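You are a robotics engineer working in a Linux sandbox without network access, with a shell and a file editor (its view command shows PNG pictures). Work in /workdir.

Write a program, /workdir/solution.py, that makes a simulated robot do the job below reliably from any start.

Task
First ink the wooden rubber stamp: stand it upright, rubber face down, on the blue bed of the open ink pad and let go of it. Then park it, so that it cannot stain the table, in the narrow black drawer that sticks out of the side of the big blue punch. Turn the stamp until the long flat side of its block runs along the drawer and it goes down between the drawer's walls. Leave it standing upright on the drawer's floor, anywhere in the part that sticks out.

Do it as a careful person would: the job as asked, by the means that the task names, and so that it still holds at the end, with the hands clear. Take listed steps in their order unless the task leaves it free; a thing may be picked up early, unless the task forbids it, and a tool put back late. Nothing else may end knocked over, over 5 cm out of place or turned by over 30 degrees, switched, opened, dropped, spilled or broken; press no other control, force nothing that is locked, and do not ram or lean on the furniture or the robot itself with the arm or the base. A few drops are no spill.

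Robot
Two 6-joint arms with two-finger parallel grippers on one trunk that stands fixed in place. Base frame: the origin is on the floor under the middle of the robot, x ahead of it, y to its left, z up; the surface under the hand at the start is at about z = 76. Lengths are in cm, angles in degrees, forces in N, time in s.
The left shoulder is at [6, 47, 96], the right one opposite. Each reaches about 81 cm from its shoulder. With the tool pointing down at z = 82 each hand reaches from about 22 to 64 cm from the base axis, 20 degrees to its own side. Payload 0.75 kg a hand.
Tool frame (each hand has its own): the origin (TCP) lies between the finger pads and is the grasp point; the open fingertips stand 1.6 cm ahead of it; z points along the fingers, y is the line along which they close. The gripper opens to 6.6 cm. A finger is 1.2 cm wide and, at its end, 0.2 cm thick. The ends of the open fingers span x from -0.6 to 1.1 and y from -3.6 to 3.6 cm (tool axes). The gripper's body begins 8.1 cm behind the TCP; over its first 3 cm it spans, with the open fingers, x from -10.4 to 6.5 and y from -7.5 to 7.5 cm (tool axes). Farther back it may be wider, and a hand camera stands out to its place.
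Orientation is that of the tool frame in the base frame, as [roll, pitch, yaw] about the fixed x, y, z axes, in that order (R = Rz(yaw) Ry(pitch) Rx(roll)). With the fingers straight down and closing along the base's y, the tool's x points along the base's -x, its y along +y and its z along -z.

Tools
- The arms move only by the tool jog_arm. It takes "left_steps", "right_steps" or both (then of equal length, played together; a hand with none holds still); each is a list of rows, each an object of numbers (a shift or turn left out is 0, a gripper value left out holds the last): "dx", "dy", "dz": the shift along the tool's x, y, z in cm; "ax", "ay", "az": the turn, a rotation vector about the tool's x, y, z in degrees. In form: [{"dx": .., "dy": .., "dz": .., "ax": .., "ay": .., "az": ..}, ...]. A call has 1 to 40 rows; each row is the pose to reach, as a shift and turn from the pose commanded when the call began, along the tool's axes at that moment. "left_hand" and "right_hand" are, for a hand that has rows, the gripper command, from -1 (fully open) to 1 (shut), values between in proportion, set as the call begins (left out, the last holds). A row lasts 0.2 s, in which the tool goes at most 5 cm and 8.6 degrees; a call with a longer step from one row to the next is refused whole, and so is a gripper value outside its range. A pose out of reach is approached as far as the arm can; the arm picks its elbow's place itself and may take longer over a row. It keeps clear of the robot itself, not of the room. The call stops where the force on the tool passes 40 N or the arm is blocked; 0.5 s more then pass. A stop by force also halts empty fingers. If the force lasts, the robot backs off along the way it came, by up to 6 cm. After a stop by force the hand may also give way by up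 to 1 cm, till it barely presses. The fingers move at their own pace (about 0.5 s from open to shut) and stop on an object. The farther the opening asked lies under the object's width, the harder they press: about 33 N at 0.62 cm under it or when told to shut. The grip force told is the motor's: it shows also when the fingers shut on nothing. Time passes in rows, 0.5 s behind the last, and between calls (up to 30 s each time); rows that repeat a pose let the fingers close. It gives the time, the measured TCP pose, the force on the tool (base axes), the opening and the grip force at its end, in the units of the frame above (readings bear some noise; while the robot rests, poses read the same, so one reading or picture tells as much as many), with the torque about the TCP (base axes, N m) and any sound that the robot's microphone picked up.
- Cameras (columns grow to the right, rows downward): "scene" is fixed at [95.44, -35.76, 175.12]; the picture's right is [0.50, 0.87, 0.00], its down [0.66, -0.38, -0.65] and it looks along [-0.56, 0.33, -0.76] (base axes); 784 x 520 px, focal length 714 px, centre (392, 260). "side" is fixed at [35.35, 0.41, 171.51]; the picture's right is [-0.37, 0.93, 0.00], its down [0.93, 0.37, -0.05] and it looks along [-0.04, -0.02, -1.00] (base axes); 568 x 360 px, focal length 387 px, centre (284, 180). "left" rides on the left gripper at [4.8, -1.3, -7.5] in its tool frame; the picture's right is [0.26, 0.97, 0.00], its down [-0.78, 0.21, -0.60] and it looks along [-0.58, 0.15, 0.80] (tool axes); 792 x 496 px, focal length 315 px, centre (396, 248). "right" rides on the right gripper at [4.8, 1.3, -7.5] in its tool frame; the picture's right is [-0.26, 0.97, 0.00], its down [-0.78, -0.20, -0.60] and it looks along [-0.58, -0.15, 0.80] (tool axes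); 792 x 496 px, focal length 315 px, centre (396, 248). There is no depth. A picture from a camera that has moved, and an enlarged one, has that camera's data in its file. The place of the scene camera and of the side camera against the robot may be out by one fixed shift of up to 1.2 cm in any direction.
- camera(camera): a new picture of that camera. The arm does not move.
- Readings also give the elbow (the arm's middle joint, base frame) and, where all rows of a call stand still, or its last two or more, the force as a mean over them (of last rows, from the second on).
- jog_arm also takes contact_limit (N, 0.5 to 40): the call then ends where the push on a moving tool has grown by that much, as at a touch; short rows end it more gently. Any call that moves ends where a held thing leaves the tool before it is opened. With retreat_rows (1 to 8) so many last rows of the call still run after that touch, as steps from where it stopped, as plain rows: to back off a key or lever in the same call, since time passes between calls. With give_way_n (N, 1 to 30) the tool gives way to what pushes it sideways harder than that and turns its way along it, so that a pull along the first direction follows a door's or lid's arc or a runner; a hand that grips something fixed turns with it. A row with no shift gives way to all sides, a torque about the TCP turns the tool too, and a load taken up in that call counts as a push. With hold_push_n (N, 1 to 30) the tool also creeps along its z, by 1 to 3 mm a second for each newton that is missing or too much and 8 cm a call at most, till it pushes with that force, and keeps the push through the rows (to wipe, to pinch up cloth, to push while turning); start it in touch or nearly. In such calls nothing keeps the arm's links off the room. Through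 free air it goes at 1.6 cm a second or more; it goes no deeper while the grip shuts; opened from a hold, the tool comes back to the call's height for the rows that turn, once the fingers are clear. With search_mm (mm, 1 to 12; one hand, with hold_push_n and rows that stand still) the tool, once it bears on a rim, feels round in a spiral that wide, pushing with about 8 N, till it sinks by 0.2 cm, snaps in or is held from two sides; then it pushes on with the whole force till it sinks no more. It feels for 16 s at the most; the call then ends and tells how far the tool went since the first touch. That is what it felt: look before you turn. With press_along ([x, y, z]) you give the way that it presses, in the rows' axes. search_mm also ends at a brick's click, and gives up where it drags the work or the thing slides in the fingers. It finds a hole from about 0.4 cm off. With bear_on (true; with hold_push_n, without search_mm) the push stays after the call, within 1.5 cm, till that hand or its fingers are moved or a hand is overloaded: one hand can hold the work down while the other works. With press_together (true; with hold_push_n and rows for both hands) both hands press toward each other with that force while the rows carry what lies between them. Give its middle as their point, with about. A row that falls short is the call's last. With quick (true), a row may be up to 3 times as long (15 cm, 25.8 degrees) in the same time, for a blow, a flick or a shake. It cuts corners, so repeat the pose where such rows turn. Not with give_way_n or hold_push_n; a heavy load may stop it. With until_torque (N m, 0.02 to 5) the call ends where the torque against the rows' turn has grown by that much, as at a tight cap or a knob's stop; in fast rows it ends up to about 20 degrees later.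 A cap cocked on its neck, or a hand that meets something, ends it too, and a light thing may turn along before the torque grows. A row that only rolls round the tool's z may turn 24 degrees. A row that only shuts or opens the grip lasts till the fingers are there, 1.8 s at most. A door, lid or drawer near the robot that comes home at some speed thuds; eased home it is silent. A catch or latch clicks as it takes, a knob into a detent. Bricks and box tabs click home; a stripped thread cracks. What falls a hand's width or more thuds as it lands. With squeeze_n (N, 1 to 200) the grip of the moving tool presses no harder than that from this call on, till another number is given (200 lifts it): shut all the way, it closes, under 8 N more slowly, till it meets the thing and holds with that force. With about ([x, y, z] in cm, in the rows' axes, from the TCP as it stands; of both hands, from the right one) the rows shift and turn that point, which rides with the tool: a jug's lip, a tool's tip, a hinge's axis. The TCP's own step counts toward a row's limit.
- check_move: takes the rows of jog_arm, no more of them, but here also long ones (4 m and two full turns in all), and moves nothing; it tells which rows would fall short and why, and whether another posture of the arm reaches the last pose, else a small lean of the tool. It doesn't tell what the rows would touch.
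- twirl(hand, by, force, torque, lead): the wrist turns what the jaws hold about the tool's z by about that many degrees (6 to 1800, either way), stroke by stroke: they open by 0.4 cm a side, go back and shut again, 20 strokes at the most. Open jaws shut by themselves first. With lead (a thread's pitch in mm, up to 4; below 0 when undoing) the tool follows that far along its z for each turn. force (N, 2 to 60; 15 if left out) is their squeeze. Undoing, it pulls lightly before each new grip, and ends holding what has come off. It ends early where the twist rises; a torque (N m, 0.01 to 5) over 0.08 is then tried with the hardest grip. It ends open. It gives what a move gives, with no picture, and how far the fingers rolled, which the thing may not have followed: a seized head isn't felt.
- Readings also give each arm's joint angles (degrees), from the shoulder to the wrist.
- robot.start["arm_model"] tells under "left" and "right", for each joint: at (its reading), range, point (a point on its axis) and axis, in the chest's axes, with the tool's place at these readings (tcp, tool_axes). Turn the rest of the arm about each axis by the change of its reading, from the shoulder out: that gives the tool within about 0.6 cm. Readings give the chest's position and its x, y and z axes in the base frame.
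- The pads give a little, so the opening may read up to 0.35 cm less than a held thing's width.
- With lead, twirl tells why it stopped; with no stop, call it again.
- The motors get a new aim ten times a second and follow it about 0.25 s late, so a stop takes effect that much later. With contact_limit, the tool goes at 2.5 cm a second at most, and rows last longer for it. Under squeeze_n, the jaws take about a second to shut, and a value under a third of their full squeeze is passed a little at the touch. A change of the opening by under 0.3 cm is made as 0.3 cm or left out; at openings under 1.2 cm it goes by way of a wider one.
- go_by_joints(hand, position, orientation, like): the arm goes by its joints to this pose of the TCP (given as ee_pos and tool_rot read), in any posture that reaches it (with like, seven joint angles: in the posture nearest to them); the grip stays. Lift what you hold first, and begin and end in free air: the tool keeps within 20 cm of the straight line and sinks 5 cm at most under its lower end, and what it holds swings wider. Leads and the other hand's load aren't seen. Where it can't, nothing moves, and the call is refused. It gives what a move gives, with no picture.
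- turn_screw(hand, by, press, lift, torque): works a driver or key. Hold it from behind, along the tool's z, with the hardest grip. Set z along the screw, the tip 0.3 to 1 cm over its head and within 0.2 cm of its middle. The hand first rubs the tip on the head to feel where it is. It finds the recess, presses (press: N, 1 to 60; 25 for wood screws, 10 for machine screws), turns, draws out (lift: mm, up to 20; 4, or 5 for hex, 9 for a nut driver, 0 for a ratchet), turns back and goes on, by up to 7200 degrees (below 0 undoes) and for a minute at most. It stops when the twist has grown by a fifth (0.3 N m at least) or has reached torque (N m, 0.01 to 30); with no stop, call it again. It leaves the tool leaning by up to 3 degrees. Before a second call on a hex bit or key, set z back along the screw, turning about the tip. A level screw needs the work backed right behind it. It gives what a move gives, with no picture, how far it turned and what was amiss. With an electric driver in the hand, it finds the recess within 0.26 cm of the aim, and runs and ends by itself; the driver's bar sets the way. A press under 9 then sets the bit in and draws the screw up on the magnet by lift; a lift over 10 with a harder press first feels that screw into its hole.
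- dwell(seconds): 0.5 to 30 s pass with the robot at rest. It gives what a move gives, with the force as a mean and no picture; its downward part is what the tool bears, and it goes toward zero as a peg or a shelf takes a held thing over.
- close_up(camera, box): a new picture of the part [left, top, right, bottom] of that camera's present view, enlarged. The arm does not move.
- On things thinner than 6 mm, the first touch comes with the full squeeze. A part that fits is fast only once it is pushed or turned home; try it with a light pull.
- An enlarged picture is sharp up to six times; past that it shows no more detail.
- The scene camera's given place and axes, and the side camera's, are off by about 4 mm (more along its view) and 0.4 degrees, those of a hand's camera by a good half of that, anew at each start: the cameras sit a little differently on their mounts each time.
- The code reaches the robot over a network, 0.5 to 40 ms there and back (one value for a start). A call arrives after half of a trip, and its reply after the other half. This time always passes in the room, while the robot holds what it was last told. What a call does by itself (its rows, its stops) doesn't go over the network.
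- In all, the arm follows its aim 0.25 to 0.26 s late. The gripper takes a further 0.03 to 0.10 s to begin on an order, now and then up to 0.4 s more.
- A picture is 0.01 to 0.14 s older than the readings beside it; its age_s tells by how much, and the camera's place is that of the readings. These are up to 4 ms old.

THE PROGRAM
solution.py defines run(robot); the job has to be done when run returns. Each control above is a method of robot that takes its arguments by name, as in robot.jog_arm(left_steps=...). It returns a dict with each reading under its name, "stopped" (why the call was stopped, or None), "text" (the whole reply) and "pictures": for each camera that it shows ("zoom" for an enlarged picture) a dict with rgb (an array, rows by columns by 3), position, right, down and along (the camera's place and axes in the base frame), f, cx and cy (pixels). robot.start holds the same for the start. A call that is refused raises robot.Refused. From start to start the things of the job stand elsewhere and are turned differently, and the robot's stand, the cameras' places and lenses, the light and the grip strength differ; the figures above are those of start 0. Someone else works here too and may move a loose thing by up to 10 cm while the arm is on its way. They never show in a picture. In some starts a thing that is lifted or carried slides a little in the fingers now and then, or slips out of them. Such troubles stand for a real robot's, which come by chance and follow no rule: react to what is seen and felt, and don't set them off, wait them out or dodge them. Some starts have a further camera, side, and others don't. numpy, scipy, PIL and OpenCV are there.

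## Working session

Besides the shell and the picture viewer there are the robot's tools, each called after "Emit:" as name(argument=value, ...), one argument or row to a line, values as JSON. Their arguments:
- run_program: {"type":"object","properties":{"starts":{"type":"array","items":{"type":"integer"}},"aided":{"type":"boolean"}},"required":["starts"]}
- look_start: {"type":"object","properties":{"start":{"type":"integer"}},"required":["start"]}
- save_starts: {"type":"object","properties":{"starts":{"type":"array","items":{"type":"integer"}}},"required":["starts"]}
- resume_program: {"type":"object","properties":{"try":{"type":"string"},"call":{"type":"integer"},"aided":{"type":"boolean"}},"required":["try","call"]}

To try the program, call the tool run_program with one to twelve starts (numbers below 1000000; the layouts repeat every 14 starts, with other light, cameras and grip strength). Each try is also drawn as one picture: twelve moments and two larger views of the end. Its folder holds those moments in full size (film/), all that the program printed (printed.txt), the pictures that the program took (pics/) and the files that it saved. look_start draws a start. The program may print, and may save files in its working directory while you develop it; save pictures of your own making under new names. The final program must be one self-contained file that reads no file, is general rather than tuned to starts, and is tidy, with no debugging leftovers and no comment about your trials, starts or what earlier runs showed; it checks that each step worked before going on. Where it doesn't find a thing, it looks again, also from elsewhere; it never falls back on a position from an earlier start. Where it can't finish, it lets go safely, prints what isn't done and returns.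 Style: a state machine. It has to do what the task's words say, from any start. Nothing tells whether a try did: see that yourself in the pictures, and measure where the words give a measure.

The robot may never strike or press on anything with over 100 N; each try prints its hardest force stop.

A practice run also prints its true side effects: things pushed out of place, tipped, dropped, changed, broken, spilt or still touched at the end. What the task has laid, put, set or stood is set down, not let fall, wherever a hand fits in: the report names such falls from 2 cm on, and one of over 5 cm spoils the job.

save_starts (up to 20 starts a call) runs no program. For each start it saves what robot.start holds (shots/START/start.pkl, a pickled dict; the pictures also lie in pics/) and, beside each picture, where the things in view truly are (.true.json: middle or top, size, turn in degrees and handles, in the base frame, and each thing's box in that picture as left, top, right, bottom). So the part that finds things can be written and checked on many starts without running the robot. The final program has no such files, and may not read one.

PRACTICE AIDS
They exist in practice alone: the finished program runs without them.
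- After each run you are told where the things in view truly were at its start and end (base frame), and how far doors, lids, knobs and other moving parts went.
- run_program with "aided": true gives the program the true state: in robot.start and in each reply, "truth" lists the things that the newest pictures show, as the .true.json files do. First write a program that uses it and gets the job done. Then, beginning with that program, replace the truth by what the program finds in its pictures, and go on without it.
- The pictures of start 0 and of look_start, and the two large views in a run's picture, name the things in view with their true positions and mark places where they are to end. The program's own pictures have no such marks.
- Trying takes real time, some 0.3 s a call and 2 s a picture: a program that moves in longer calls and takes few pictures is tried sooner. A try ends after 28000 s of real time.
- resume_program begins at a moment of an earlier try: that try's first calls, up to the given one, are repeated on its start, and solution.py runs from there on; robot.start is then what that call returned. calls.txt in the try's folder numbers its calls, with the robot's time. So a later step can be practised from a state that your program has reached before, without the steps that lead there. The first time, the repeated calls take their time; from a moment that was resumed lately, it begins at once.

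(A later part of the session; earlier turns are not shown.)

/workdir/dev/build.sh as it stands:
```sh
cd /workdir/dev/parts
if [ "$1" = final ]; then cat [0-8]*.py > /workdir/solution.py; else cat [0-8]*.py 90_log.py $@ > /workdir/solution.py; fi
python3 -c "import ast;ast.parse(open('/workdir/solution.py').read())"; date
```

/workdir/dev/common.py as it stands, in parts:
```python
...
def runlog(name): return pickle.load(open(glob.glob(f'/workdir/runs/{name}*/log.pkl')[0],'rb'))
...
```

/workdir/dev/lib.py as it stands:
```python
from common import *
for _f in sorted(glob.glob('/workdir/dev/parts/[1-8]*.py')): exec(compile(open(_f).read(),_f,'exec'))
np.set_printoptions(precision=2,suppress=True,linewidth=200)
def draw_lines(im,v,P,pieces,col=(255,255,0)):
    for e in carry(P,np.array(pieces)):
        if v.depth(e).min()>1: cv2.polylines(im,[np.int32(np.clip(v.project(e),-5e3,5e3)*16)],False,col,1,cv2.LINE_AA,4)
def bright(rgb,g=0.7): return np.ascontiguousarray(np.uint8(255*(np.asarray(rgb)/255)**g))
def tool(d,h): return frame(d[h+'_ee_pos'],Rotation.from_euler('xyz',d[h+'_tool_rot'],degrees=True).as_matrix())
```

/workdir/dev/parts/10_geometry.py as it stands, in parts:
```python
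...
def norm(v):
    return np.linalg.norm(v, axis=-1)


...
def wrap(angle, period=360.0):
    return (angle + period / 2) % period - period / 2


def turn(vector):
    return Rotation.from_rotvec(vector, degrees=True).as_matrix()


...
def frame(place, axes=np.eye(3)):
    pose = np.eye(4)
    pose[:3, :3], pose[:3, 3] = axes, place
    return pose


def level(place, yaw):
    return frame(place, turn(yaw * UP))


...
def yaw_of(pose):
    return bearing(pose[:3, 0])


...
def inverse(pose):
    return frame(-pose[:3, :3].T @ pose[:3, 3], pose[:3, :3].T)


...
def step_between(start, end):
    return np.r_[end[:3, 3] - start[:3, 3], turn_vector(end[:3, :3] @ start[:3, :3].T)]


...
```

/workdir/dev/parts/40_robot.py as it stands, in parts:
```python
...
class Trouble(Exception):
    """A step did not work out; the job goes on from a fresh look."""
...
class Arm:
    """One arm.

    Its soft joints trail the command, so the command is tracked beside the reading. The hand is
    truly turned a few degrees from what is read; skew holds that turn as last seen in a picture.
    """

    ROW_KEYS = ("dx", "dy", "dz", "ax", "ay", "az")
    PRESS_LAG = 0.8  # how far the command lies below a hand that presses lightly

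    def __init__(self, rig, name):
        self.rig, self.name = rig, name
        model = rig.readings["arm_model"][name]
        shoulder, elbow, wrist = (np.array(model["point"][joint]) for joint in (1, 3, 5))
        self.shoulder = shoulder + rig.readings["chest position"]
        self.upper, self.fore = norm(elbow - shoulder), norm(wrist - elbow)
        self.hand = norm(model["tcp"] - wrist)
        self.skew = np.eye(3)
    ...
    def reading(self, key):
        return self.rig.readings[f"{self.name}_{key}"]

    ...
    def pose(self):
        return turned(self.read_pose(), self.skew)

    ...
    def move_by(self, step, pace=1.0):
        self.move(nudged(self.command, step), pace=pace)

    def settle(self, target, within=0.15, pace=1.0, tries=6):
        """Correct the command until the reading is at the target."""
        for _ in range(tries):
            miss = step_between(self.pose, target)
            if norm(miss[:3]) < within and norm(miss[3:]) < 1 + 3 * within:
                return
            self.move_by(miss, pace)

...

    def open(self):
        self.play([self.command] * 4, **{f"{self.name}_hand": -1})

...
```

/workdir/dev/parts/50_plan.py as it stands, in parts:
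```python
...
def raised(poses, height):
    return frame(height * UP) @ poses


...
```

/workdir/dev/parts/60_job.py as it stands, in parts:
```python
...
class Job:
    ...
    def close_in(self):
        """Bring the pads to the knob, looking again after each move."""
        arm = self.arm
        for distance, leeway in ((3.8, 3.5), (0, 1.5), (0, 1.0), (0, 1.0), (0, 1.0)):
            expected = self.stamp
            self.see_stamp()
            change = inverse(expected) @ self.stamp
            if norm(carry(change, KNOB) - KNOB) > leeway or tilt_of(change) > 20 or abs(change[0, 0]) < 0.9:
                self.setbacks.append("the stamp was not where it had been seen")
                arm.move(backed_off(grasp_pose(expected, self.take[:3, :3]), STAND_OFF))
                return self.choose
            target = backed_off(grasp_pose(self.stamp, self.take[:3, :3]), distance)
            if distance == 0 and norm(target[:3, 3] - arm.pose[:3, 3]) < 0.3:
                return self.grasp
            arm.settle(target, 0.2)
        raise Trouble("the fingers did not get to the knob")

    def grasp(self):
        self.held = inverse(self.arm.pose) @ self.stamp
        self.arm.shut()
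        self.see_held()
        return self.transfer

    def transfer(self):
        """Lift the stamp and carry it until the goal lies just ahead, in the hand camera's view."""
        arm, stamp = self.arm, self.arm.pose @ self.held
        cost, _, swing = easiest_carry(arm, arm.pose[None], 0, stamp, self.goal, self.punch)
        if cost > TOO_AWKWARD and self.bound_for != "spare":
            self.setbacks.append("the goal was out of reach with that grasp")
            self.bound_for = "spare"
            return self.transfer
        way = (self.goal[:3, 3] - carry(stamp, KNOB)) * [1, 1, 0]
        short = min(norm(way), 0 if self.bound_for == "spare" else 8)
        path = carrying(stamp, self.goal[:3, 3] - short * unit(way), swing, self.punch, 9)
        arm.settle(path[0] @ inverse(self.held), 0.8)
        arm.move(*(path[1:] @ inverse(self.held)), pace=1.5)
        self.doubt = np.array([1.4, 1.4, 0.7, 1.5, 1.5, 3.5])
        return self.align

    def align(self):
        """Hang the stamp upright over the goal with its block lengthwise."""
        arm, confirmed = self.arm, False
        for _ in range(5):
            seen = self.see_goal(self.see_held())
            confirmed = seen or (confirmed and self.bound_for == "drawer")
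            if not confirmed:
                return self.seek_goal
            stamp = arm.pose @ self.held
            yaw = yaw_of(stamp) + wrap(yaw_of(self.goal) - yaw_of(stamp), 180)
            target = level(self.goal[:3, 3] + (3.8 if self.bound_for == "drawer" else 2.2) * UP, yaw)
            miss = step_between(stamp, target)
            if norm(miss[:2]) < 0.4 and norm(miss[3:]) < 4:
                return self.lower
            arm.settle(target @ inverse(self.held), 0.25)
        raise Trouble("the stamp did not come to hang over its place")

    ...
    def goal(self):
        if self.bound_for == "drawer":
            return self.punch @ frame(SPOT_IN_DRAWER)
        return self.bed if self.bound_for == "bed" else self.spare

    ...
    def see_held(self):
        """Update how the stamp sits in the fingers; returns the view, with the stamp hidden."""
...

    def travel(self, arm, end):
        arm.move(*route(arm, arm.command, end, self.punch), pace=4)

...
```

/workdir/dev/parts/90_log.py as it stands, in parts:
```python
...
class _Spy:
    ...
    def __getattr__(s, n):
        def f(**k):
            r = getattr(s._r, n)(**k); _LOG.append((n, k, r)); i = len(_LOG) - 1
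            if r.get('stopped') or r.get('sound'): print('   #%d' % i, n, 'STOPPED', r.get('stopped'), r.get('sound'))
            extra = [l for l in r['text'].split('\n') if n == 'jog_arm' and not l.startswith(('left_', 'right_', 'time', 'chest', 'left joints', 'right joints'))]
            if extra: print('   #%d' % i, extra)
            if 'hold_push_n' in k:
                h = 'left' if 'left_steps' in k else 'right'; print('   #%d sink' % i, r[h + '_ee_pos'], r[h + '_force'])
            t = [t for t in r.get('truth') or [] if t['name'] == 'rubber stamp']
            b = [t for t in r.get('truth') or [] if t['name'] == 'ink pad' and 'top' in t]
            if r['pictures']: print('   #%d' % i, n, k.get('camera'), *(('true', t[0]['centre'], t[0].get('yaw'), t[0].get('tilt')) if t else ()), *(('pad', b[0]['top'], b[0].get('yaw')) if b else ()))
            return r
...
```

Emit:
run_program(
  starts=[0,2,3,4,5,6],
  aided=true,
)

```text
start 0: the program ran to its end; ended at 168 s after 156 calls; force stops 0; side effects: none; picture: runs/010_start0/film.png
truly, at the start (base frame, cm): rubber stamp middle [39.0, -12.0, 79.9], turned -90.0 degrees; ink pad top [28.5, 0.0, 77.4], turned -9.0 degrees; punch drawer top [54.2, 18.4, 77.8], turned -90.0 degrees; chad drawer middle [54.2, 16.9, 78.2], slid to 12.0 (shut 0.0, open 12.0); ink pad middle [29.1, 3.6, 76.8], turned -9.0 degrees; sponge middle [31.0, -27.0, 77.6]; punch lever middle [60.0, 31.0, 101.9], turned to -0.0 degrees (shut 0.0, open 62.0); coil punch middle [50.0, 31.0, 81.6], turned -90.0 degrees; upper rubber roller middle [62.0, -18.0, 85.1], turned to -0.0 degrees (shut 0.0, open 360.0); lower rubber roller middle [62.0, -18.0, 80.7], turned to -0.0 degrees (shut 0.0, open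 360.0); coil roller middle [64.0, -18.0, 81.6], turned -90.0 degrees; roller switch middle [69.9, -29.0, 87.9], turned to -13.0 degrees (shut -13.0, open 13.0)
truly, at the end (base frame, cm): rubber stamp middle [54.5, 6.8, 81.7], turned 89.0 degrees; ink pad top [28.5, 0.0, 77.4], turned -9.0 degrees; punch drawer top [54.2, 18.4, 77.8], turned -90.0 degrees; sponge middle [31.0, -27.0, 77.6]; coil punch middle [50.0, 31.0, 81.6], turned -90.0 degrees; punch lever middle [60.0, 31.0, 101.9], turned to -0.0 degrees (shut 0.0, open 62.0); shoe box middle [51.3, 72.2, 81.6], turned -93.0 degrees; binding coil middle [51.1, 74.5, 77.8], turned -93.0 degrees; chad drawer middle [54.2, 16.9, 78.2], slid to 12.0 (shut 0.0, open 12.0); roller switch middle [69.9, -29.0, 87.9], turned to -13.0 degrees (shut -13.0, open 13.0); upper rubber roller middle [62.0, -18.0, 85.1], turned to -0.0 degrees (shut 0.0, open 360.0); binding coil middle [52.0, 78.8, 77.8], turned -93.0 degrees
truly, parts that move: chad drawer slides from 0 (shut) to 120 (open) mm: 120 at the start, 120 to 120 on the way, 120 at the end; punch lever turns from 0 (shut) to 62 (open) degrees: -0 at the start, -0 to -0 on the way, -0 at the end; upper rubber roller turns from 0 (shut) to 360 (open) degrees: -0 at the start, -0 to -0 on the way, -0 at the end; lower rubber roller turns from 0 (shut) to 360 (open) degrees: -0 at the start, -0 to -0 on the way, -0 at the end; roller switch turns from -13 (shut) to 13 (open) degrees: -13 at the start, -13 to -13 on the way, -13 at the end
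END inked True parked True ['the stamp did not go down flat', 'the stamp did not go down flat', 'the stamp did not go down flat', 'the stamp did not go down flat', 'the stamp did not go down flat', 'the stamp did not go down flat']

start 2: the program ran to its end; ended at 94 s after 81 calls; force stops 0; side effects: none; picture: runs/010_start2/film.png
truly, at the start (base frame, cm): rubber stamp middle [39.0, -17.0, 79.9], turned -90.0 degrees; ink pad top [32.1, -0.7, 77.4], turned -136.0 degrees; punch drawer top [54.2, 13.4, 77.8], turned -90.0 degrees; ink pad middle [34.6, -3.3, 76.8], turned -136.0 degrees; sponge middle [31.0, -32.0, 77.6]; punch lever middle [60.0, 26.0, 101.9], turned to -0.0 degrees (shut 0.0, open 62.0); upper rubber roller middle [62.0, -23.0, 85.1], turned to -0.0 degrees (shut 0.0, open 360.0); chad drawer middle [54.2, 11.9, 78.2], slid to 12.0 (shut 0.0, open 12.0); coil punch middle [50.0, 26.0, 81.6], turned -90.0 degrees; lower rubber roller middle [62.0, -23.0, 80.7], turned to -0.0 degrees (shut 0.0, open 360.0); coil roller middle [64.0, -23.0, 81.6], turned -90.0 degrees
truly, at the end (base frame, cm): rubber stamp middle [54.8, 1.7, 81.7], turned -91.0 degrees; ink pad top [32.1, -0.7, 77.4], turned -136.0 degrees; punch drawer top [54.2, 13.4, 77.8], turned -90.0 degrees; sponge middle [31.0, -32.0, 77.6]; shoe box middle [51.3, 67.2, 81.6], turned -93.0 degrees; coil punch middle [50.0, 26.0, 81.6], turned -90.0 degrees; punch lever middle [60.0, 26.0, 101.9], turned to -0.0 degrees (shut 0.0, open 62.0); upper rubber roller middle [62.0, -23.0, 85.1], turned to -0.0 degrees (shut 0.0, open 360.0); roller switch middle [69.9, -34.0, 87.9], turned to -13.0 degrees (shut -13.0, open 13.0); lower rubber roller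 middle [62.0, -23.0, 80.7], turned to -0.0 degrees (shut 0.0, open 360.0)
truly, parts that move: punch lever turns from 0 (shut) to 62 (open) degrees: -0 at the start, -0 to -0 on the way, -0 at the end; upper rubber roller turns from 0 (shut) to 360 (open) degrees: -0 at the start, -0 to -0 on the way, -0 at the end; chad drawer slides from 0 (shut) to 120 (open) mm: 120 at the start, 120 to 120 on the way, 120 at the end; lower rubber roller turns from 0 (shut) to 360 (open) degrees: -0 at the start, -0 to -0 on the way, -0 at the end; roller switch turns from -13 (shut) to 13 (open) degrees: -13 at the start, -13 to -13 on the way, -13 at the end
END inked True parked True []

start 3: the program ran to its end; ended at 92 s after 67 calls; force stops 0; side effects: none; picture: runs/010_start3/film.png
truly, at the start (base frame, cm): rubber stamp middle [39.0, -12.0, 79.9], turned -90.0 degrees; ink pad top [34.0, 2.7, 77.4], turned 89.0 degrees; punch drawer top [54.2, 18.4, 77.8], turned -90.0 degrees; ink pad middle [30.4, 2.8, 76.8], turned 89.0 degrees; sponge middle [31.0, -27.0, 77.6]; punch lever middle [60.0, 31.0, 101.9], turned to -0.0 degrees (shut 0.0, open 62.0); chad drawer middle [54.2, 16.9, 78.2], slid to 12.0 (shut 0.0, open 12.0); upper rubber roller middle [62.0, -18.0, 85.1], turned to -0.0 degrees (shut 0.0, open 360.0); coil punch middle [50.0, 31.0, 81.6], turned -90.0 degrees; lower rubber roller middle [62.0, -18.0, 80.7], turned to -0.0 degrees (shut 0.0, open 360.0)
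truly, at the end (base frame, cm): rubber stamp middle [54.3, 6.5, 81.7], turned -89.0 degrees; ink pad top [34.0, 2.7, 77.4], turned 89.0 degrees; punch drawer top [54.2, 18.4, 77.8], turned -90.0 degrees; sponge middle [31.0, -27.0, 77.6]; coil punch middle [50.0, 31.0, 81.6], turned -90.0 degrees; punch lever middle [60.0, 31.0, 101.9], turned to -0.0 degrees (shut 0.0, open 62.0); chad drawer middle [54.2, 16.9, 78.2], slid to 12.0 (shut 0.0, open 12.0); roller switch middle [69.9, -29.0, 87.9], turned to -13.0 degrees (shut -13.0, open 13.0); upper rubber roller middle [62.0, -18.0, 85.1], turned to -0.0 degrees (shut 0.0, open 360.0)
truly, parts that move: punch lever turns from 0 (shut) to 62 (open) degrees: -0 at the start, -0 to -0 on the way, -0 at the end; chad drawer slides from 0 (shut) to 120 (open) mm: 120 at the start, 120 to 120 on the way, 120 at the end; upper rubber roller turns from 0 (shut) to 360 (open) degrees: -0 at the start, -0 to -0 on the way, -0 at the end; lower rubber roller turns from 0 (shut) to 360 (open) degrees: -0 at the start, -0 to -0 on the way, -0 at the end; roller switch turns from -13 (shut) to 13 (open) degrees: -13 at the start, -13 to -13 on the way, -13 at the end
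END inked True parked True ['the stamp did not go down flat']

start 4: the program ran to its end; ended at 82 s after 55 calls; force stops 0; side effects: none; picture: runs/010_start4/film.png
truly, at the start (base frame, cm): rubber stamp middle [39.0, -7.0, 79.9], turned -90.0 degrees; ink pad top [27.4, 7.0, 77.4], turned -164.0 degrees; punch drawer top [54.2, 23.4, 77.8], turned -90.0 degrees; sponge middle [31.0, -22.0, 77.6]; upper rubber roller middle [62.0, -13.0, 85.1], turned to -0.0 degrees (shut 0.0, open 360.0); lower rubber roller middle [62.0, -13.0, 80.7], turned to -0.0 degrees (shut 0.0, open 360.0); chad drawer middle [54.2, 21.9, 78.2], slid to 12.0 (shut 0.0, open 12.0); punch lever middle [60.0, 36.0, 101.9], turned to -0.0 degrees (shut 0.0, open 62.0); ink pad middle [28.4, 3.5, 76.8], turned -164.0 degrees; coil punch middle [50.0, 36.0, 81.6], turned -90.0 degrees; coil roller middle [64.0, -13.0, 81.6], turned -90.0 degrees; roller switch middle [70.0, -24.0, 87.9], turned to -13.0 degrees (shut -13.0, open 13.0)
truly, at the end (base frame, cm): rubber stamp middle [54.3, 11.4, 81.7], turned -89.0 degrees; ink pad top [27.4, 7.0, 77.4], turned -165.0 degrees; punch drawer top [54.2, 23.4, 77.8], turned -90.0 degrees; punch lever middle [60.0, 36.0, 101.9], turned to -0.0 degrees (shut 0.0, open 62.0); coil punch middle [50.0, 36.0, 81.6], turned -90.0 degrees; sponge middle [31.0, -22.0, 77.6]; chad drawer middle [54.2, 21.9, 78.2], slid to 12.0 (shut 0.0, open 12.0)
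truly, parts that move: upper rubber roller turns from 0 (shut) to 360 (open) degrees: -0 at the start, -0 to -0 on the way, -0 at the end; lower rubber roller turns from 0 (shut) to 360 (open) degrees: -0 at the start, -0 to -0 on the way, -0 at the end; chad drawer slides from 0 (shut) to 120 (open) mm: 120 at the start, 120 to 120 on the way, 120 at the end; punch lever turns from 0 (shut) to 62 (open) degrees: -0 at the start, -0 to -0 on the way, -0 at the end; roller switch turns from -13 (shut) to 13 (open) degrees: -13 at the start, -13 to -13 on the way, -13 at the end
END inked True parked True []

start 5: the program ran to its end; ended at 84 s after 75 calls; force stops 0; side effects: none; picture: runs/010_start5/film.png
truly, at the start (base frame, cm): rubber stamp middle [44.0, -7.0, 79.9], turned -90.0 degrees; ink pad top [44.8, 10.0, 77.4], turned 109.0 degrees; punch drawer top [59.2, 23.4, 77.8], turned -90.0 degrees; sponge middle [36.0, -22.0, 77.6]; ink pad middle [41.4, 8.8, 76.8], turned 109.0 degrees; punch lever middle [65.0, 36.0, 101.9], turned to -0.0 degrees (shut 0.0, open 62.0); coil punch middle [55.0, 36.0, 81.6], turned -90.0 degrees; chad drawer middle [59.2, 21.9, 78.2], slid to 12.0 (shut 0.0, open 12.0); upper rubber roller middle [67.0, -13.0, 85.1], turned to -0.0 degrees (shut 0.0, open 360.0); lower rubber roller middle [67.0, -13.0, 80.7], turned to -0.0 degrees (shut 0.0, open 360.0); coil roller middle [69.0, -13.0, 81.6], turned -90.0 degrees; roller switch middle [75.0, -24.0, 87.9], turned to -13.0 degrees (shut -13.0, open 13.0)
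truly, at the end (base frame, cm): rubber stamp middle [59.6, 11.4, 81.7], turned -91.0 degrees; ink pad top [44.8, 9.9, 77.4], turned 109.0 degrees; punch drawer top [59.2, 23.4, 77.8], turned -90.0 degrees; sponge middle [36.0, -22.0, 77.6]; coil punch middle [55.0, 36.0, 81.6], turned -90.0 degrees; punch lever middle [65.0, 36.0, 101.9], turned to -0.0 degrees (shut 0.0, open 62.0); chad drawer middle [59.2, 21.9, 78.2], slid to 12.0 (shut 0.0, open 12.0); shoe box middle [56.3, 77.2, 81.6], turned -93.0 degrees
truly, parts that move: punch lever turns from 0 (shut) to 62 (open) degrees: -0 at the start, -0 to -0 on the way, -0 at the end; chad drawer slides from 0 (shut) to 120 (open) mm: 120 at the start, 120 to 120 on the way, 120 at the end; upper rubber roller turns from 0 (shut) to 360 (open) degrees: -0 at the start, -0 to -0 on the way, -0 at the end; lower rubber roller turns from 0 (shut) to 360 (open) degrees: -0 at the start, -0 to -0 on the way, -0 at the end; roller switch turns from -13 (shut) to 13 (open) degrees: -13 at the start, -13 to -13 on the way, -13 at the end
END inked True parked True []

start 6: the program ran to its end; ended at 116 s after 85 calls; force stops 0; side effects: none; picture: runs/010_start6/film.png
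truly, at the start (base frame, cm): rubber stamp middle [22.6, -39.6, 79.9], turned -135.0 degrees; ink pad top [29.3, -22.1, 77.4], turned 147.0 degrees; punch drawer top [54.9, -28.8, 77.8], turned -135.0 degrees; upper rubber roller middle [34.6, -60.1, 85.1], turned to -0.0 degrees (shut 0.0, open 360.0); lower rubber roller middle [34.6, -60.1, 80.7], turned to -0.0 degrees (shut 0.0, open 360.0); coil roller middle [36.1, -61.5, 81.6], turned -135.0 degrees; ink pad middle [27.3, -25.2, 76.8], turned 147.0 degrees; roller switch middle [32.5, -73.5, 87.9], turned to -13.0 degrees (shut -13.0, open 13.0); chad drawer middle [53.8, -29.9, 78.2], slid to 12.0 (shut 0.0, open 12.0)
truly, at the end (base frame, cm): rubber stamp middle [46.5, -37.4, 81.7], turned 44.0 degrees; ink pad top [29.3, -22.1, 77.4], turned 147.0 degrees; punch drawer top [54.9, -28.8, 77.8], turned -135.0 degrees; upper rubber roller middle [34.6, -60.1, 85.1], turned to -0.0 degrees (shut 0.0, open 360.0); lower rubber roller middle [34.6, -60.1, 80.7], turned to -0.0 degrees (shut 0.0, open 360.0); coil roller middle [36.1, -61.5, 81.6], turned -135.0 degrees; roller switch middle [32.5, -73.5, 87.9], turned to -13.0 degrees (shut -13.0, open 13.0); ink pad middle [27.3, -25.2, 76.8], turned 147.0 degrees; chad drawer middle [53.8, -29.9, 78.2], slid to 12.0 (shut 0.0, open 12.0); glue stick middle [67.9, -59.4, 80.8], turned -135.0 degrees; punch lever middle [67.9, -24.0, 101.9], turned to -0.0 degrees (shut 0.0, open 62.0)
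truly, parts that move: upper rubber roller turns from 0 (shut) to 360 (open) degrees: -0 at the start, -0 to -0 on the way, -0 at the end; lower rubber roller turns from 0 (shut) to 360 (open) degrees: -0 at the start, -0 to -0 on the way, -0 at the end; roller switch turns from -13 (shut) to 13 (open) degrees: -13 at the start, -13 to -13 on the way, -13 at the end; chad drawer slides from 0 (shut) to 120 (open) mm: 120 at the start, 120 to 120 on the way, 120 at the end; punch lever turns from 0 (shut) to 62 (open) degrees: -0 at the start, -0 to -0 on the way, -0 at the end
END inked True parked True ['the stamp did not go down flat', 'the stamp did not go down flat']
```

```bash
cd /workdir/runs; for s in 0 3 6; do echo == $s; grep -B12 TROUBLE 010_start$s/log.txt | head -42 | cut -c1-170; done
```

```text
== 0
   held [ 0.21  0.11 -0.22] axis [-0.26 -0.01 -0.97] open 2.68
   follow [27.61  0.94 77.73] y-11 t1.3 share 1.00 cover 1.00 shown 0.23 doubt [0.13 0.03 0.11 1.42 1.03 0.39]
   #34 camera right true [28.0, -0.1, 83.4] -10.0 3 pad [28.5, 0.0, 77.4] -9.0
   follow [27.62  0.59 79.51] y169 t0.8 share 0.99 cover 1.00 shown 1.00 doubt [0.13 0.07 0.09 0.63 1.26 0.46]
   held [ 0.18  0.09 -0.2 ] axis [-0.26 -0.01 -0.97] open 2.68
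   follow [27.73  0.91 77.69] y-11 t0.5 share 0.90 cover 0.97 shown 0.20 doubt [0.12 0.03 0.09 1.38 0.99 0.41]
LOWER
   #35 sink [28.0, 1.03, 85.65] [1.3, 5.4, 1.8]
   #36 sink [28.18, 1.28, 85.53] [0.7, 6.5, 5.8]
   #37 camera right true [28.3, 0.5, 83.3] -10.0 3 pad [28.5, 0.0, 77.4] -9.0
   follow [28.    1.37 79.49] y169 t1.1 share 0.98 cover 1.00 shown 1.00 doubt [0.14 0.07 0.09 0.65 1.33 0.44]
   held [ 0.15  0.09 -0.2 ] axis [-0.26 -0.01 -0.97] open 2.68
  TROUBLE Trouble('the stamp did not go down flat')
--
   held [ 0.21  0.08 -0.2 ] axis [-0.26 -0.01 -0.97] open 2.68
   follow [27.55  0.95 77.81] y-11 t0.2 share 1.00 cover 1.00 shown 0.19 doubt [0.18 0.04 0.14 1.45 1.45 0.43]
   #45 camera right true [27.9, 0.2, 83.9] -10.0 3 pad [28.5, 0.0, 77.4] -9.0
   follow [27.55  0.93 80.  ] y169 t0.6 share 0.98 cover 0.99 shown 1.00 doubt [0.14 0.07 0.09 0.66 1.36 0.45]
   held [ 0.18  0.08 -0.14] axis [-0.27 -0.01 -0.96] open 2.68
   follow [27.63  1.01 77.83] y-11 t0.0 share 1.00 cover 1.00 shown 0.17 doubt [0.16 0.04 0.12 1.44 1.41 0.37]
LOWER
   #46 sink [27.96, 1.51, 86.27] [5.1, 15.1, 0.3]
   #47 sink [27.99, 1.65, 86.11] [2.6, 9.6, 2.4]
   #48 camera right true [28.2, 0.9, 83.9] -10.0 3 pad [28.5, 0.0, 77.4] -9.0
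   follow [27.8   1.84 80.01] y169 t2.0 share 0.97 cover 1.00 shown 1.00 doubt [0.14 0.07 0.09 0.66 1.38 0.45]
   held [ 0.16  0.08 -0.15] axis [-0.27 -0.01 -0.96] open 2.68
  TROUBLE Trouble('the stamp did not go down flat')
--
   held [ 0.16  0.08 -0.14] axis [-0.26 -0.01 -0.96] open 2.68
   follow [27.55  0.94 77.83] y-11 t0.2 share 1.00 cover 1.00 shown 0.19 doubt [0.17 0.04 0.15 1.4  1.48 0.48]
   #57 camera right true [27.8, 0.2, 83.7] -10.0 3 pad [28.5, 0.0, 77.4] -9.0
   follow [27.49  0.94 79.83] y169 t0.7 share 0.98 cover 1.00 shown 0.99 doubt [0.13 0.07 0.09 0.65 1.24 0.46]
   held [ 0.13  0.06 -0.17] axis [-0.27 -0.01 -0.96] open 2.68
   follow [27.6   0.94 77.77] y-11 t0.2 share 0.98 cover 1.00 shown 0.17 doubt [0.16 0.04 0.12 1.4  1.42 0.39]
LOWER
   #58 sink [27.88, 1.38, 86.1] [4.3, 11.6, 0.1]
   #59 sink [27.97, 1.61, 86.02] [1.7, 9.9, 3.7]
   #60 camera right true [28.1, 0.9, 83.8] -10.0 3 pad [28.5, 0.0, 77.4] -9.0
   follow [27.83  1.79 79.93] y169 t1.8 share 0.97 cover 1.00 shown 1.00 doubt [0.13 0.07 0.08 0.64 1.28 0.45]
   held [ 0.12  0.08 -0.15] axis [-0.27 -0.01 -0.96] open 2.68
  TROUBLE Trouble('the stamp did not go down flat')
--
== 3
   held [ 0.42  0.19 -0.42] axis [-0.24  0.03 -0.97] open 2.67
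   follow [33.49  3.16 77.33] y91 t0.1 share 1.00 cover 1.00 shown 0.65 doubt [0.05 0.18 0.29 1.35 1.19 0.35]
   #23 camera right true [33.9, 2.9, 83.8] -91.0 2 pad [34.0, 2.7, 77.4] 89.0
   follow [33.61  3.2  79.83] y91 t0.7 share 0.71 cover 0.96 shown 0.94 doubt [0.09 0.08 0.07 0.78 0.91 0.63]
   held [ 0.44  0.14 -0.4 ] axis [-0.24  0.03 -0.97] open 2.67
   follow [33.72  3.05 77.48] y91 t0.1 share 1.00 cover 1.00 shown 0.30 doubt [0.02 0.03 0.05 1.1  1.19 0.43]
LOWER
   #24 sink [34.16, 3.84, 85.89] [8.4, 13.7, -0.1]
   #25 sink [34.2, 3.93, 85.59] [5.6, 9.1, 2.6]
   #26 camera right true [34.2, 3.3, 83.6] -91.0 2 pad [34.0, 2.7, 77.4] 89.0
   follow [33.91  3.81 79.68] y91 t2.8 share 0.71 cover 0.96 shown 0.94 doubt [0.09 0.08 0.06 0.76 0.87 0.68]
   held [ 0.45  0.18 -0.43] axis [-0.24  0.03 -0.97] open 2.67
  TROUBLE Trouble('the stamp did not go down flat')
== 6
   held [ 0.44  0.12 -0.48] axis [-0.3   0.01 -0.95] open 2.69
   fit_drawer [ 45.71 -37.38  77.4 ] y-133 t0.8 [-1.77  0.49 -0.41  0.47  0.61  1.8 ] 0.57 60
   #50 camera right true [46.0, -37.5, 85.0] 45.0 5 pad [29.3, -22.1, 77.4] 147.0
   follow [ 45.67 -37.42  81.02] y47 t0.3 share 0.93 cover 0.96 shown 1.00 doubt [0.1  0.1  0.08 1.1  1.09 0.47]
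   held [ 0.46  0.19 -0.5 ] axis [-0.29  0.01 -0.96] open 2.69
   fit_drawer [ 45.72 -37.1   77.89] y-133 t2.0 [-0.    0.3   0.51  1.49  1.34 -0.32] 0.80 47
LOWER
   #51 sink [46.27, -37.06, 86.79] [5.2, 1.9, 5.1]
   #52 sink [46.23, -37.08, 86.54] [3.2, 1.3, 5.1]
   #53 camera right true [46.1, -37.6, 84.7] 45.0 5 pad [29.3, -22.1, 77.4] 147.0
   follow [ 45.86 -37.49  80.63] y47 t0.6 share 0.93 cover 0.96 shown 1.00 doubt [0.1  0.11 0.08 1.15 1.09 0.46]
   held [ 0.48  0.14 -0.46] axis [-0.29  0.01 -0.96] open 2.69
  TROUBLE Trouble('the stamp did not go down flat')
--
   held [ 0.46  0.14 -0.44] axis [-0.29  0.01 -0.96] open 2.69
   fit_drawer [ 45.72 -37.17  77.97] y-134 t1.1 [ 0.   -0.08  0.06  0.59  0.92 -0.4 ] 0.77 47
   #60 camera right true [46.2, -37.1, 85.7] 45.0 5 pad [29.3, -22.1, 77.4] 147.0
   follow [ 45.87 -37.1   81.69] y46 t0.1 share 0.92 cover 0.96 shown 1.00 doubt [0.1  0.11 0.08 1.15 1.12 0.48]
   held [ 0.46  0.15 -0.48] axis [-0.29  0.01 -0.96] open 2.69
   fit_drawer [ 45.76 -37.13  77.89] y-134 t1.2 [ 0.03  0.06 -0.06  0.95  0.66 -0.06] 0.71 60
LOWER
   #61 sink [46.45, -36.68, 87.43] [9.3, 0.5, 1.4]
   #62 sink [46.54, -36.62, 87.34] [4.4, 1.2, 5.2]
   #63 camera right true [46.4, -37.1, 85.5] 45.0 5 pad [29.3, -22.1, 77.4] 147.0
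   follow [ 46.21 -37.04  81.46] y46 t1.4 share 0.92 cover 0.95 shown 1.00 doubt [0.1  0.1  0.07 1.06 1.07 0.47]
   held [ 0.51  0.15 -0.5 ] axis [-0.29  0.01 -0.96] open 2.69
  TROUBLE Trouble('the stamp did not go down flat')
```

```bash
cd /workdir/dev; cat > lagview.py <<'E'
from lib import *
import sys
L=runlog(sys.argv[1]); h=sys.argv[2]; a,b=int(sys.argv[3]),int(sys.argv[4])
C=tool(L[0][2],h); last=C
for i,(n,k,r) in enumerate(L):
    if n=='jog_arm' and h+'_steps' in k:
        row=k[h+'_steps'][-1]; C0=C; C=C@frame([row[x] for x in('dx','dy','dz')],turn([row[x] for x in('ax','ay','az')]))
        P=tool(r,h)
        if a<=i<=b: print(i,r['time_s'],'P' if 'hold_push_n' in k else ' ','cmd',step_between(C0,C)[:3],'moved',step_between(last,P)[:3],'lag',step_between(P,C),'F',r[h+'_force'],r[h+'_joint angles'])
        last=P
E
python3 lagview.py 010_start0 right 20 62
```

```text
21 20.9   cmd [ 0.   -0.    3.98] moved [-0.25 -0.29  2.04] lag [ 0.35  0.35  1.59  1.4  -1.07  0.15] F [-1.8, -1.8, -9.9] [54.3, 35.6, 0.0, 81.8, -19.6, 67.6, 112.7]
22 21.8   cmd [0.25 0.29 1.94] moved [0.24 0.31 1.79] lag [ 0.36  0.33  1.73  1.64 -1.37  0.28] F [-2.0, -3.0, -9.0] [54.3, 33.9, 0.0, 81.0, -19.5, 68.7, 112.4]
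23 25.5   cmd [-4.53  5.59 -1.63] moved [-4.04  5.74 -1.08] lag [-0.14  0.18  1.18  1.32 -0.63  0.37] F [8.6, 14.5, -3.9] [59.2, 29.7, 0.0, 90.4, -15.1, 48.3, 36.1]
25 28.2   cmd [-6.83  6.92  1.15] moved [-6.9   6.74  2.63] lag [-0.06  0.36 -0.3  -0.04  0.2  -0.06] F [-6.4, -18.5, -1.5] [70.7, 31.0, 0.0, 83.3, -18.6, 53.3, 49.2]
26 29.1   cmd [ 0.07  0.18 -1.48] moved [ 0.04  0.29 -1.35] lag [-0.03  0.24 -0.43 -0.15  0.16  0.19] F [-6.9, -19.7, 0.0] [70.7, 33.5, 0.0, 81.4, -18.0, 54.3, 49.4]
28 30.2   cmd [-0.33 -0.2  -0.19] moved [-0.01  0.05 -0.04] lag [-0.35 -0.   -0.58 -0.43  0.5   0.25] F [-0.2, -1.8, 3.1] [70.7, 33.5, 0.0, 81.5, -18.0, 54.0, 49.5]
29 30.9   cmd [-0.32 -0.25 -0.15] moved [-0.43 -0.16 -0.4 ] lag [-0.24 -0.09 -0.34 -0.24  0.43  0.07] F [2.1, 5.4, 2.2] [71.0, 33.6, 0.0, 82.2, -17.8, 53.9, 49.6]
30 31.6   cmd [ 0.11 -0.09  0.25] moved [-0.06  0.    0.  ] lag [-0.07 -0.17 -0.09 -0.08  0.22 -0.04] F [0.1, 2.5, -0.2] [71.0, 33.6, 0.0, 82.2, -17.6, 53.9, 49.6]
31 32.5   cmd [ 0.17 -0.09  0.25] moved [ 0.02 -0.09 -0.07] lag [ 0.08 -0.17  0.22  0.21 -0.03 -0.12] F [1.6, 9.8, 0.6] [70.9, 33.6, 0.0, 82.2, -17.6, 54.0, 49.5]
32 33.2   cmd [0.15 0.   0.32] moved [ 0.09 -0.23 -0.12] lag [ 0.14  0.07  0.66  0.81 -0.21 -0.2 ] F [-0.2, 1.0, -2.9] [70.8, 33.6, 0.0, 82.5, -17.8, 53.9, 49.5]
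33 33.9   cmd [0.06 0.23 0.44] moved [ 0.05 -0.03  0.02] lag [ 0.15  0.33  1.07  1.48 -0.35 -0.16] F [-1.2, -2.9, -5.1] [70.8, 33.5, 0.0, 82.5, -17.9, 54.0, 49.7]
35 36.1 P cmd [0. 0. 0.] moved [0.12 0.32 0.09] lag [ 0.03  0.01  0.98  0.55 -0.09  0.02] F [1.3, 5.4, 1.8] [70.8, 33.5, 0.0, 82.5, -18.0, 53.2, 50.1]
36 38.0 P cmd [0. 0. 0.] moved [ 0.18  0.25 -0.12] lag [-0.15 -0.24  1.1  -0.35  0.31 -0.17] F [0.7, 6.5, 5.8] [70.7, 33.6, 0.0, 82.7, -18.4, 51.9, 50.4]
38 40.5   cmd [0.15 0.24 1.31] moved [ 0.09 -0.19  0.65] lag [-0.09  0.19  1.76  0.5   0.19  0.02] F [-4.3, -9.3, 0.5] [70.7, 33.7, 0.0, 81.1, -18.2, 54.9, 49.8]
40 41.3   cmd [-0.46 -0.08 -0.11] moved [-0.1   0.15 -0.02] lag [-0.45 -0.05  1.68  0.53  0.41  0.59] F [5.2, 11.0, 3.4] [70.8, 33.7, 0.0, 81.2, -17.9, 54.6, 49.8]
41 42.0   cmd [-0.36 -0.23 -0.09] moved [-0.43 -0.38 -0.81] lag [-0.39  0.1   2.4   0.95  0.18  0.49] F [5.9, 16.6, -0.4] [70.9, 33.7, 0.0, 82.8, -17.7, 53.3, 49.4]
42 42.8   cmd [0.07 0.15 0.72] moved [-0.09 -0.04 -0.03] lag [-0.23  0.28  3.16  1.56 -0.18  0.03] F [6.4, 15.9, -5.6] [70.9, 33.6, 0.0, 82.8, -17.5, 53.5, 49.0]
43 43.6   cmd [0.16 0.19 0.75] moved [ 0.02 -0.09  0.39] lag [-0.09  0.56  3.52  2.38 -0.54  0.02] F [0.8, 1.3, -8.8] [70.9, 33.4, 0.0, 82.5, -17.5, 54.3, 49.2]
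44 44.3   cmd [0.14 0.28 0.36] moved [0.15 0.28 0.4 ] lag [-0.1   0.56  3.48  2.43 -0.54  0.17] F [-0.2, -4.7, -9.1] [70.9, 33.2, 0.0, 82.1, -17.7, 54.2, 49.5]
46 46.4 P cmd [0. 0. 0.] moved [0.14 0.5  0.16] lag [-0.24  0.06  3.32  1.05 -0.08  0.15] F [5.1, 15.1, 0.3] [70.9, 33.1, 0.0, 82.0, -18.0, 52.8, 50.0]
47 48.3 P cmd [0. 0. 0.] moved [ 0.03  0.14 -0.16] lag [-0.27 -0.08  3.48  0.21  0.23  0.05] F [2.6, 9.6, 2.4] [71.0, 33.1, 0.0, 82.6, -18.3, 51.5, 50.5]
49 50.5   cmd [0.27 0.08 0.79] moved [ 0.31 -0.21  0.89] lag [-0.31  0.21  3.38 -0.13  0.24 -0.03] F [-5.6, -19.1, -1.4] [70.8, 33.2, 0.0, 80.4, -18.3, 55.3, 49.7]
51 51.6   cmd [-0.54 -0.47 -0.86] moved [-0.3  -0.17 -0.56] lag [-0.55 -0.1   3.08 -0.04  0.28  0.23] F [2.3, 7.5, 4.1] [70.9, 33.3, 0.0, 81.3, -18.0, 54.6, 49.8]
52 52.3   cmd [-0.24 -0.3  -0.3 ] moved [-0.25 -0.37 -0.71] lag [-0.54 -0.03  3.49  0.34  0.03  0.32] F [4.5, 10.1, 2.4] [71.0, 33.3, 0.0, 82.7, -18.0, 53.6, 50.0]
53 53.0   cmd [0.01 0.07 0.41] moved [-0.05 -0.05 -0.18] lag [-0.48  0.09  4.07  0.78  0.05 -0.02] F [5.5, 15.2, 0.4] [71.1, 33.3, 0.0, 83.1, -18.3, 53.1, 50.1]
54 53.8   cmd [0.06 0.12 0.59] moved [-0.07 -0.07 -0.04] lag [-0.35  0.28  4.7   1.37 -0.19 -0.17] F [1.7, 3.6, -4.3] [71.1, 33.3, 0.0, 83.2, -18.2, 53.4, 50.1]
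55 54.5   cmd [0.13 0.19 0.63] moved [0.02 0.02 0.17] lag [-0.24  0.44  5.15  1.97 -0.44 -0.11] F [-1.1, -5.6, -8.6] [71.1, 33.3, 0.0, 82.9, -18.1, 53.7, 50.2]
56 55.4   cmd [0.11 0.17 0.46] moved [0.08 0.22 0.22] lag [-0.21  0.39  5.39  2.2  -0.43 -0.02] F [1.0, 2.1, -7.2] [71.1, 33.2, 0.0, 82.4, -18.1, 53.8, 50.2]
58 57.6 P cmd [0. 0. 0.] moved [0.15 0.36 0.2 ] lag [-0.36  0.03  5.19  1.08 -0.05 -0.07] F [4.3, 11.6, 0.1] [71.1, 33.1, 0.0, 82.4, -18.5, 52.7, 50.6]
59 59.5 P cmd [0. 0. 0.] moved [ 0.09  0.23 -0.08] lag [-0.45 -0.2   5.27  0.11  0.31 -0.11] F [1.7, 9.9, 3.7] [71.1, 33.1, 0.0, 82.8, -18.8, 51.4, 51.1]
61 61.7   cmd [0.45 0.2  0.87] moved [ 0.52 -0.11  0.96] lag [-0.52  0.11  5.18  0.08  0.1   0.21] F [-8.1, -20.0, -2.4] [70.7, 33.5, 0.0, 79.9, -18.3, 55.6, 49.7]
```

```bash
cd /workdir/dev
python3 - <<'E'
p='/workdir/dev/parts/40_robot.py'; s=open(p).read()
s=s.replace('''    PRESS_LAG = 0.8  # how far the command lies below a hand that presses lightly
''','')
a=s.index('    def settle'); b=s.index('    def open(')
s=s[:a]+'''    def settle(self, target, within, height_within):
        """Correct the command until the reading is at the target."""
        for _ in range(6):
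            miss = step_between(self.pose, target)
            if norm(miss[:2]) < within and abs(miss[2]) < height_within and norm(miss[3:]) < 1.5 + 3 * within:
                return
            miss[2] *= abs(miss[2]) > height_within
            self.move_by(miss)

    def sink(self, landing):
        """Step down toward the landing pose until something bears the hand.

        Joints that change direction stand still for a while, so a stall well above the landing
        has to last longer before it counts as a touch.
        """
        stride, stalled = 0.35, 0.0
        while True:
            miss = step_between(self.pose, landing)
            height = -miss[2]
            if stalled > (0.6 if height < 1.0 or self.reading("force")[2] > 16 else 3.5):
                return
            if height < -2.5:
                raise Trouble("nothing was felt under the stamp")
            step = 0.5 * np.clip(miss, -0.8, 0.8) * (height > 1.0)
            step[2] = -stride
            self.move_by(step)
            sunk = landing[2, 3] + height - self.pose[2, 3]
            stalled = 0.0 if sunk > 0.6 * stride else stalled + stride - sunk

'''+s[b:]
open(p,'w').write(s)
p='/workdir/dev/parts/60_job.py'; s=open(p).read()
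s=s.replace("arm.settle(target, 0.2)","arm.settle(target, 0.2, 0.25)")
s=s.replace("arm.pose[:3, 3]) < 0.3:","arm.pose[:3, 3]) < 0.35:")
s=s.replace("arm.settle(path[0] @ inverse(self.held), 0.8)","arm.settle(path[0] @ inverse(self.held), 1.0, 0.8)")
a=s.index('            stamp = arm.pose @ self.held\n            yaw'); b=s.index('        self.see_held()\n        self.stamp = arm.pose')
s=s[:a]+'''            target = raised(self.landing(), 3.8 if self.bound_for == "drawer" else 2.6)
            miss = step_between(arm.pose, target)
            if norm(miss[:2]) < 0.6 and abs(miss[2]) < 1 and norm(miss[3:]) < 4:
                return self.lower
            arm.settle(target, 0.35, 0.6)
        raise Trouble("the stamp did not come to hang over its place")

    def lower(self):
        arm = self.arm
        arm.sink(self.landing())
'''+s[b:]
s=s.replace('''    def travel(self''','''    def landing(self):
        """The tool pose that stands the held stamp at the goal."""
        yaw = yaw_of(self.arm.pose @ self.held)
        return level(self.goal[:3, 3], yaw + wrap(yaw_of(self.goal) - yaw, 180)) @ inverse(self.held)

    def travel(self''')
open(p,'w').write(s)
p='/workdir/dev/parts/90_log.py'; s=open(p).read()
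s=s.replace("if 'hold_push_n' in k:","if any(f.name == 'sink' for f in _tb.extract_stack()):")
open(p,'w').write(s)
E
sh build.sh; cd ../runs; for s in 2 4 5; do echo == $s; grep -E "fit_drawer|drawer_around|true|^[A-Z]" 010_start$s/log.txt | sed 's/ pad.*//' | awk '/^(ALIGN|CHECK)/{p=1} /^(CHOOSE|WITHDRAW)/{p=0} p||/around/' | cut -c1-130; done
```

```text
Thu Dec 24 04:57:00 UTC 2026
== 2
   drawer_around [54.05  8.06 76.  ] y-90 t0.0 0.62 70
ALIGN
   #14 camera right true [35.3, -8.8, 84.1] -139.0 3
   #16 camera right true [31.3, -1.0, 83.7] -134.0 2
   #18 camera right true [31.8, -0.6, 83.7] -134.0 2
LOWER
   #24 camera right true [31.9, -0.5, 81.4] -134.0 2
RELEASE
CHECK
   #27 camera right true [31.9, -0.5, 81.3] -134.0 0
ALIGN
   #56 camera right true [46.3, 0.4, 85.7] -94.0 2
   fit_drawer [54.55  2.78 78.43] y-86 t2.1 [ 0.07  1.15  0.79  1.47 -1.56  3.84] 0.57 65
   #59 camera right true [54.6, 2.4, 85.9] -89.0 2
   fit_drawer [54.29  2.49 78.32] y-87 t0.3 [-0.16 -0.28 -0.11  0.07 -0.25 -0.82] 0.69 18
   #64 camera right true [54.5, 2.0, 86.0] -90.0 2
   fit_drawer [54.37  2.03 78.19] y-87 t1.1 [ 0.12 -0.48 -0.18 -0.45 -1.   -0.08] 0.82 17
   #67 camera right true [54.5, 1.6, 85.8] -90.0 2
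   fit_drawer [54.31  2.02 78.21] y-86 t0.9 [-0.07 -0.03 -0.07 -0.78 -0.45  0.17] 0.84 20
LOWER
   #75 camera right true [54.8, 1.7, 81.8] -91.0 2
RELEASE
CHECK
   #78 camera right true [54.8, 1.7, 81.7] -91.0 0
== 4
   drawer_around [61.88 31.45 76.  ] y88 t0.0 0.46 63
   drawer_around [52.61 17.43 76.  ] y-88 t0.0 0.59 104
ALIGN
   #15 camera right true [31.9, 0.8, 84.0] -165.0 4
   #17 camera right true [27.8, 7.3, 83.2] -165.0 4
LOWER
   #22 camera right true [27.7, 7.4, 81.4] -165.0 3
RELEASE
CHECK
   #25 camera right true [27.7, 7.4, 81.3] -164.0 0
ALIGN
   #40 camera left true [44.7, 9.5, 86.0] -89.0 1
   fit_drawer [53.95 12.13 77.65] y-91 t0.8 [ 1.47  1.12 -0.08  0.62  0.56 -2.81] 0.71 26
   #42 camera left true [54.3, 11.5, 85.3] -89.0 1
   fit_drawer [53.76 12.29 77.85] y-92 t0.8 [-0.09  0.14  0.14 -0.51  0.56 -1.09] 0.66 47
LOWER
   #49 camera left true [54.3, 11.4, 81.7] -89.0 1
RELEASE
CHECK
   #52 camera left true [54.3, 11.4, 81.7] -89.0 0
== 5
   drawer_around [59.43 17.76 76.  ] y-90 t0.0 0.79 138
ALIGN
   #21 camera left true [44.4, 1.7, 82.0] -74.0 4
   #28 camera left true [44.4, 9.9, 83.8] -71.0 2
   #30 camera left true [44.9, 10.0, 83.6] -71.0 2
LOWER
   #36 camera left true [45.0, 9.7, 81.3] -71.0 0
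RELEASE
CHECK
   #39 camera left true [45.0, 9.7, 81.3] -71.0 0
ALIGN
   #52 camera left true [51.1, 10.6, 84.5] -93.0 2
   fit_drawer [59.02 12.37 77.75] y-88 t1.2 [-0.61  1.   -0.05  0.04 -1.23  2.34] 0.68 52
   #59 camera left true [59.2, 12.1, 85.1] -91.0 1
   fit_drawer [59.35 11.95 77.6 ] y-88 t0.4 [ 0.34 -0.41 -0.11  0.31  0.29 -0.2 ] 0.63 33
   #63 camera left true [59.6, 11.6, 85.6] -91.0 1
   fit_drawer [59.26 11.82 77.66] y-88 t1.2 [-0.17 -0.11  0.13  0.55  1.05  0.45] 0.62 32
LOWER
   #69 camera left true [59.7, 11.4, 81.7] -91.0 0
RELEASE
CHECK
   #72 camera left true [59.6, 11.4, 81.7] -91.0 0
```

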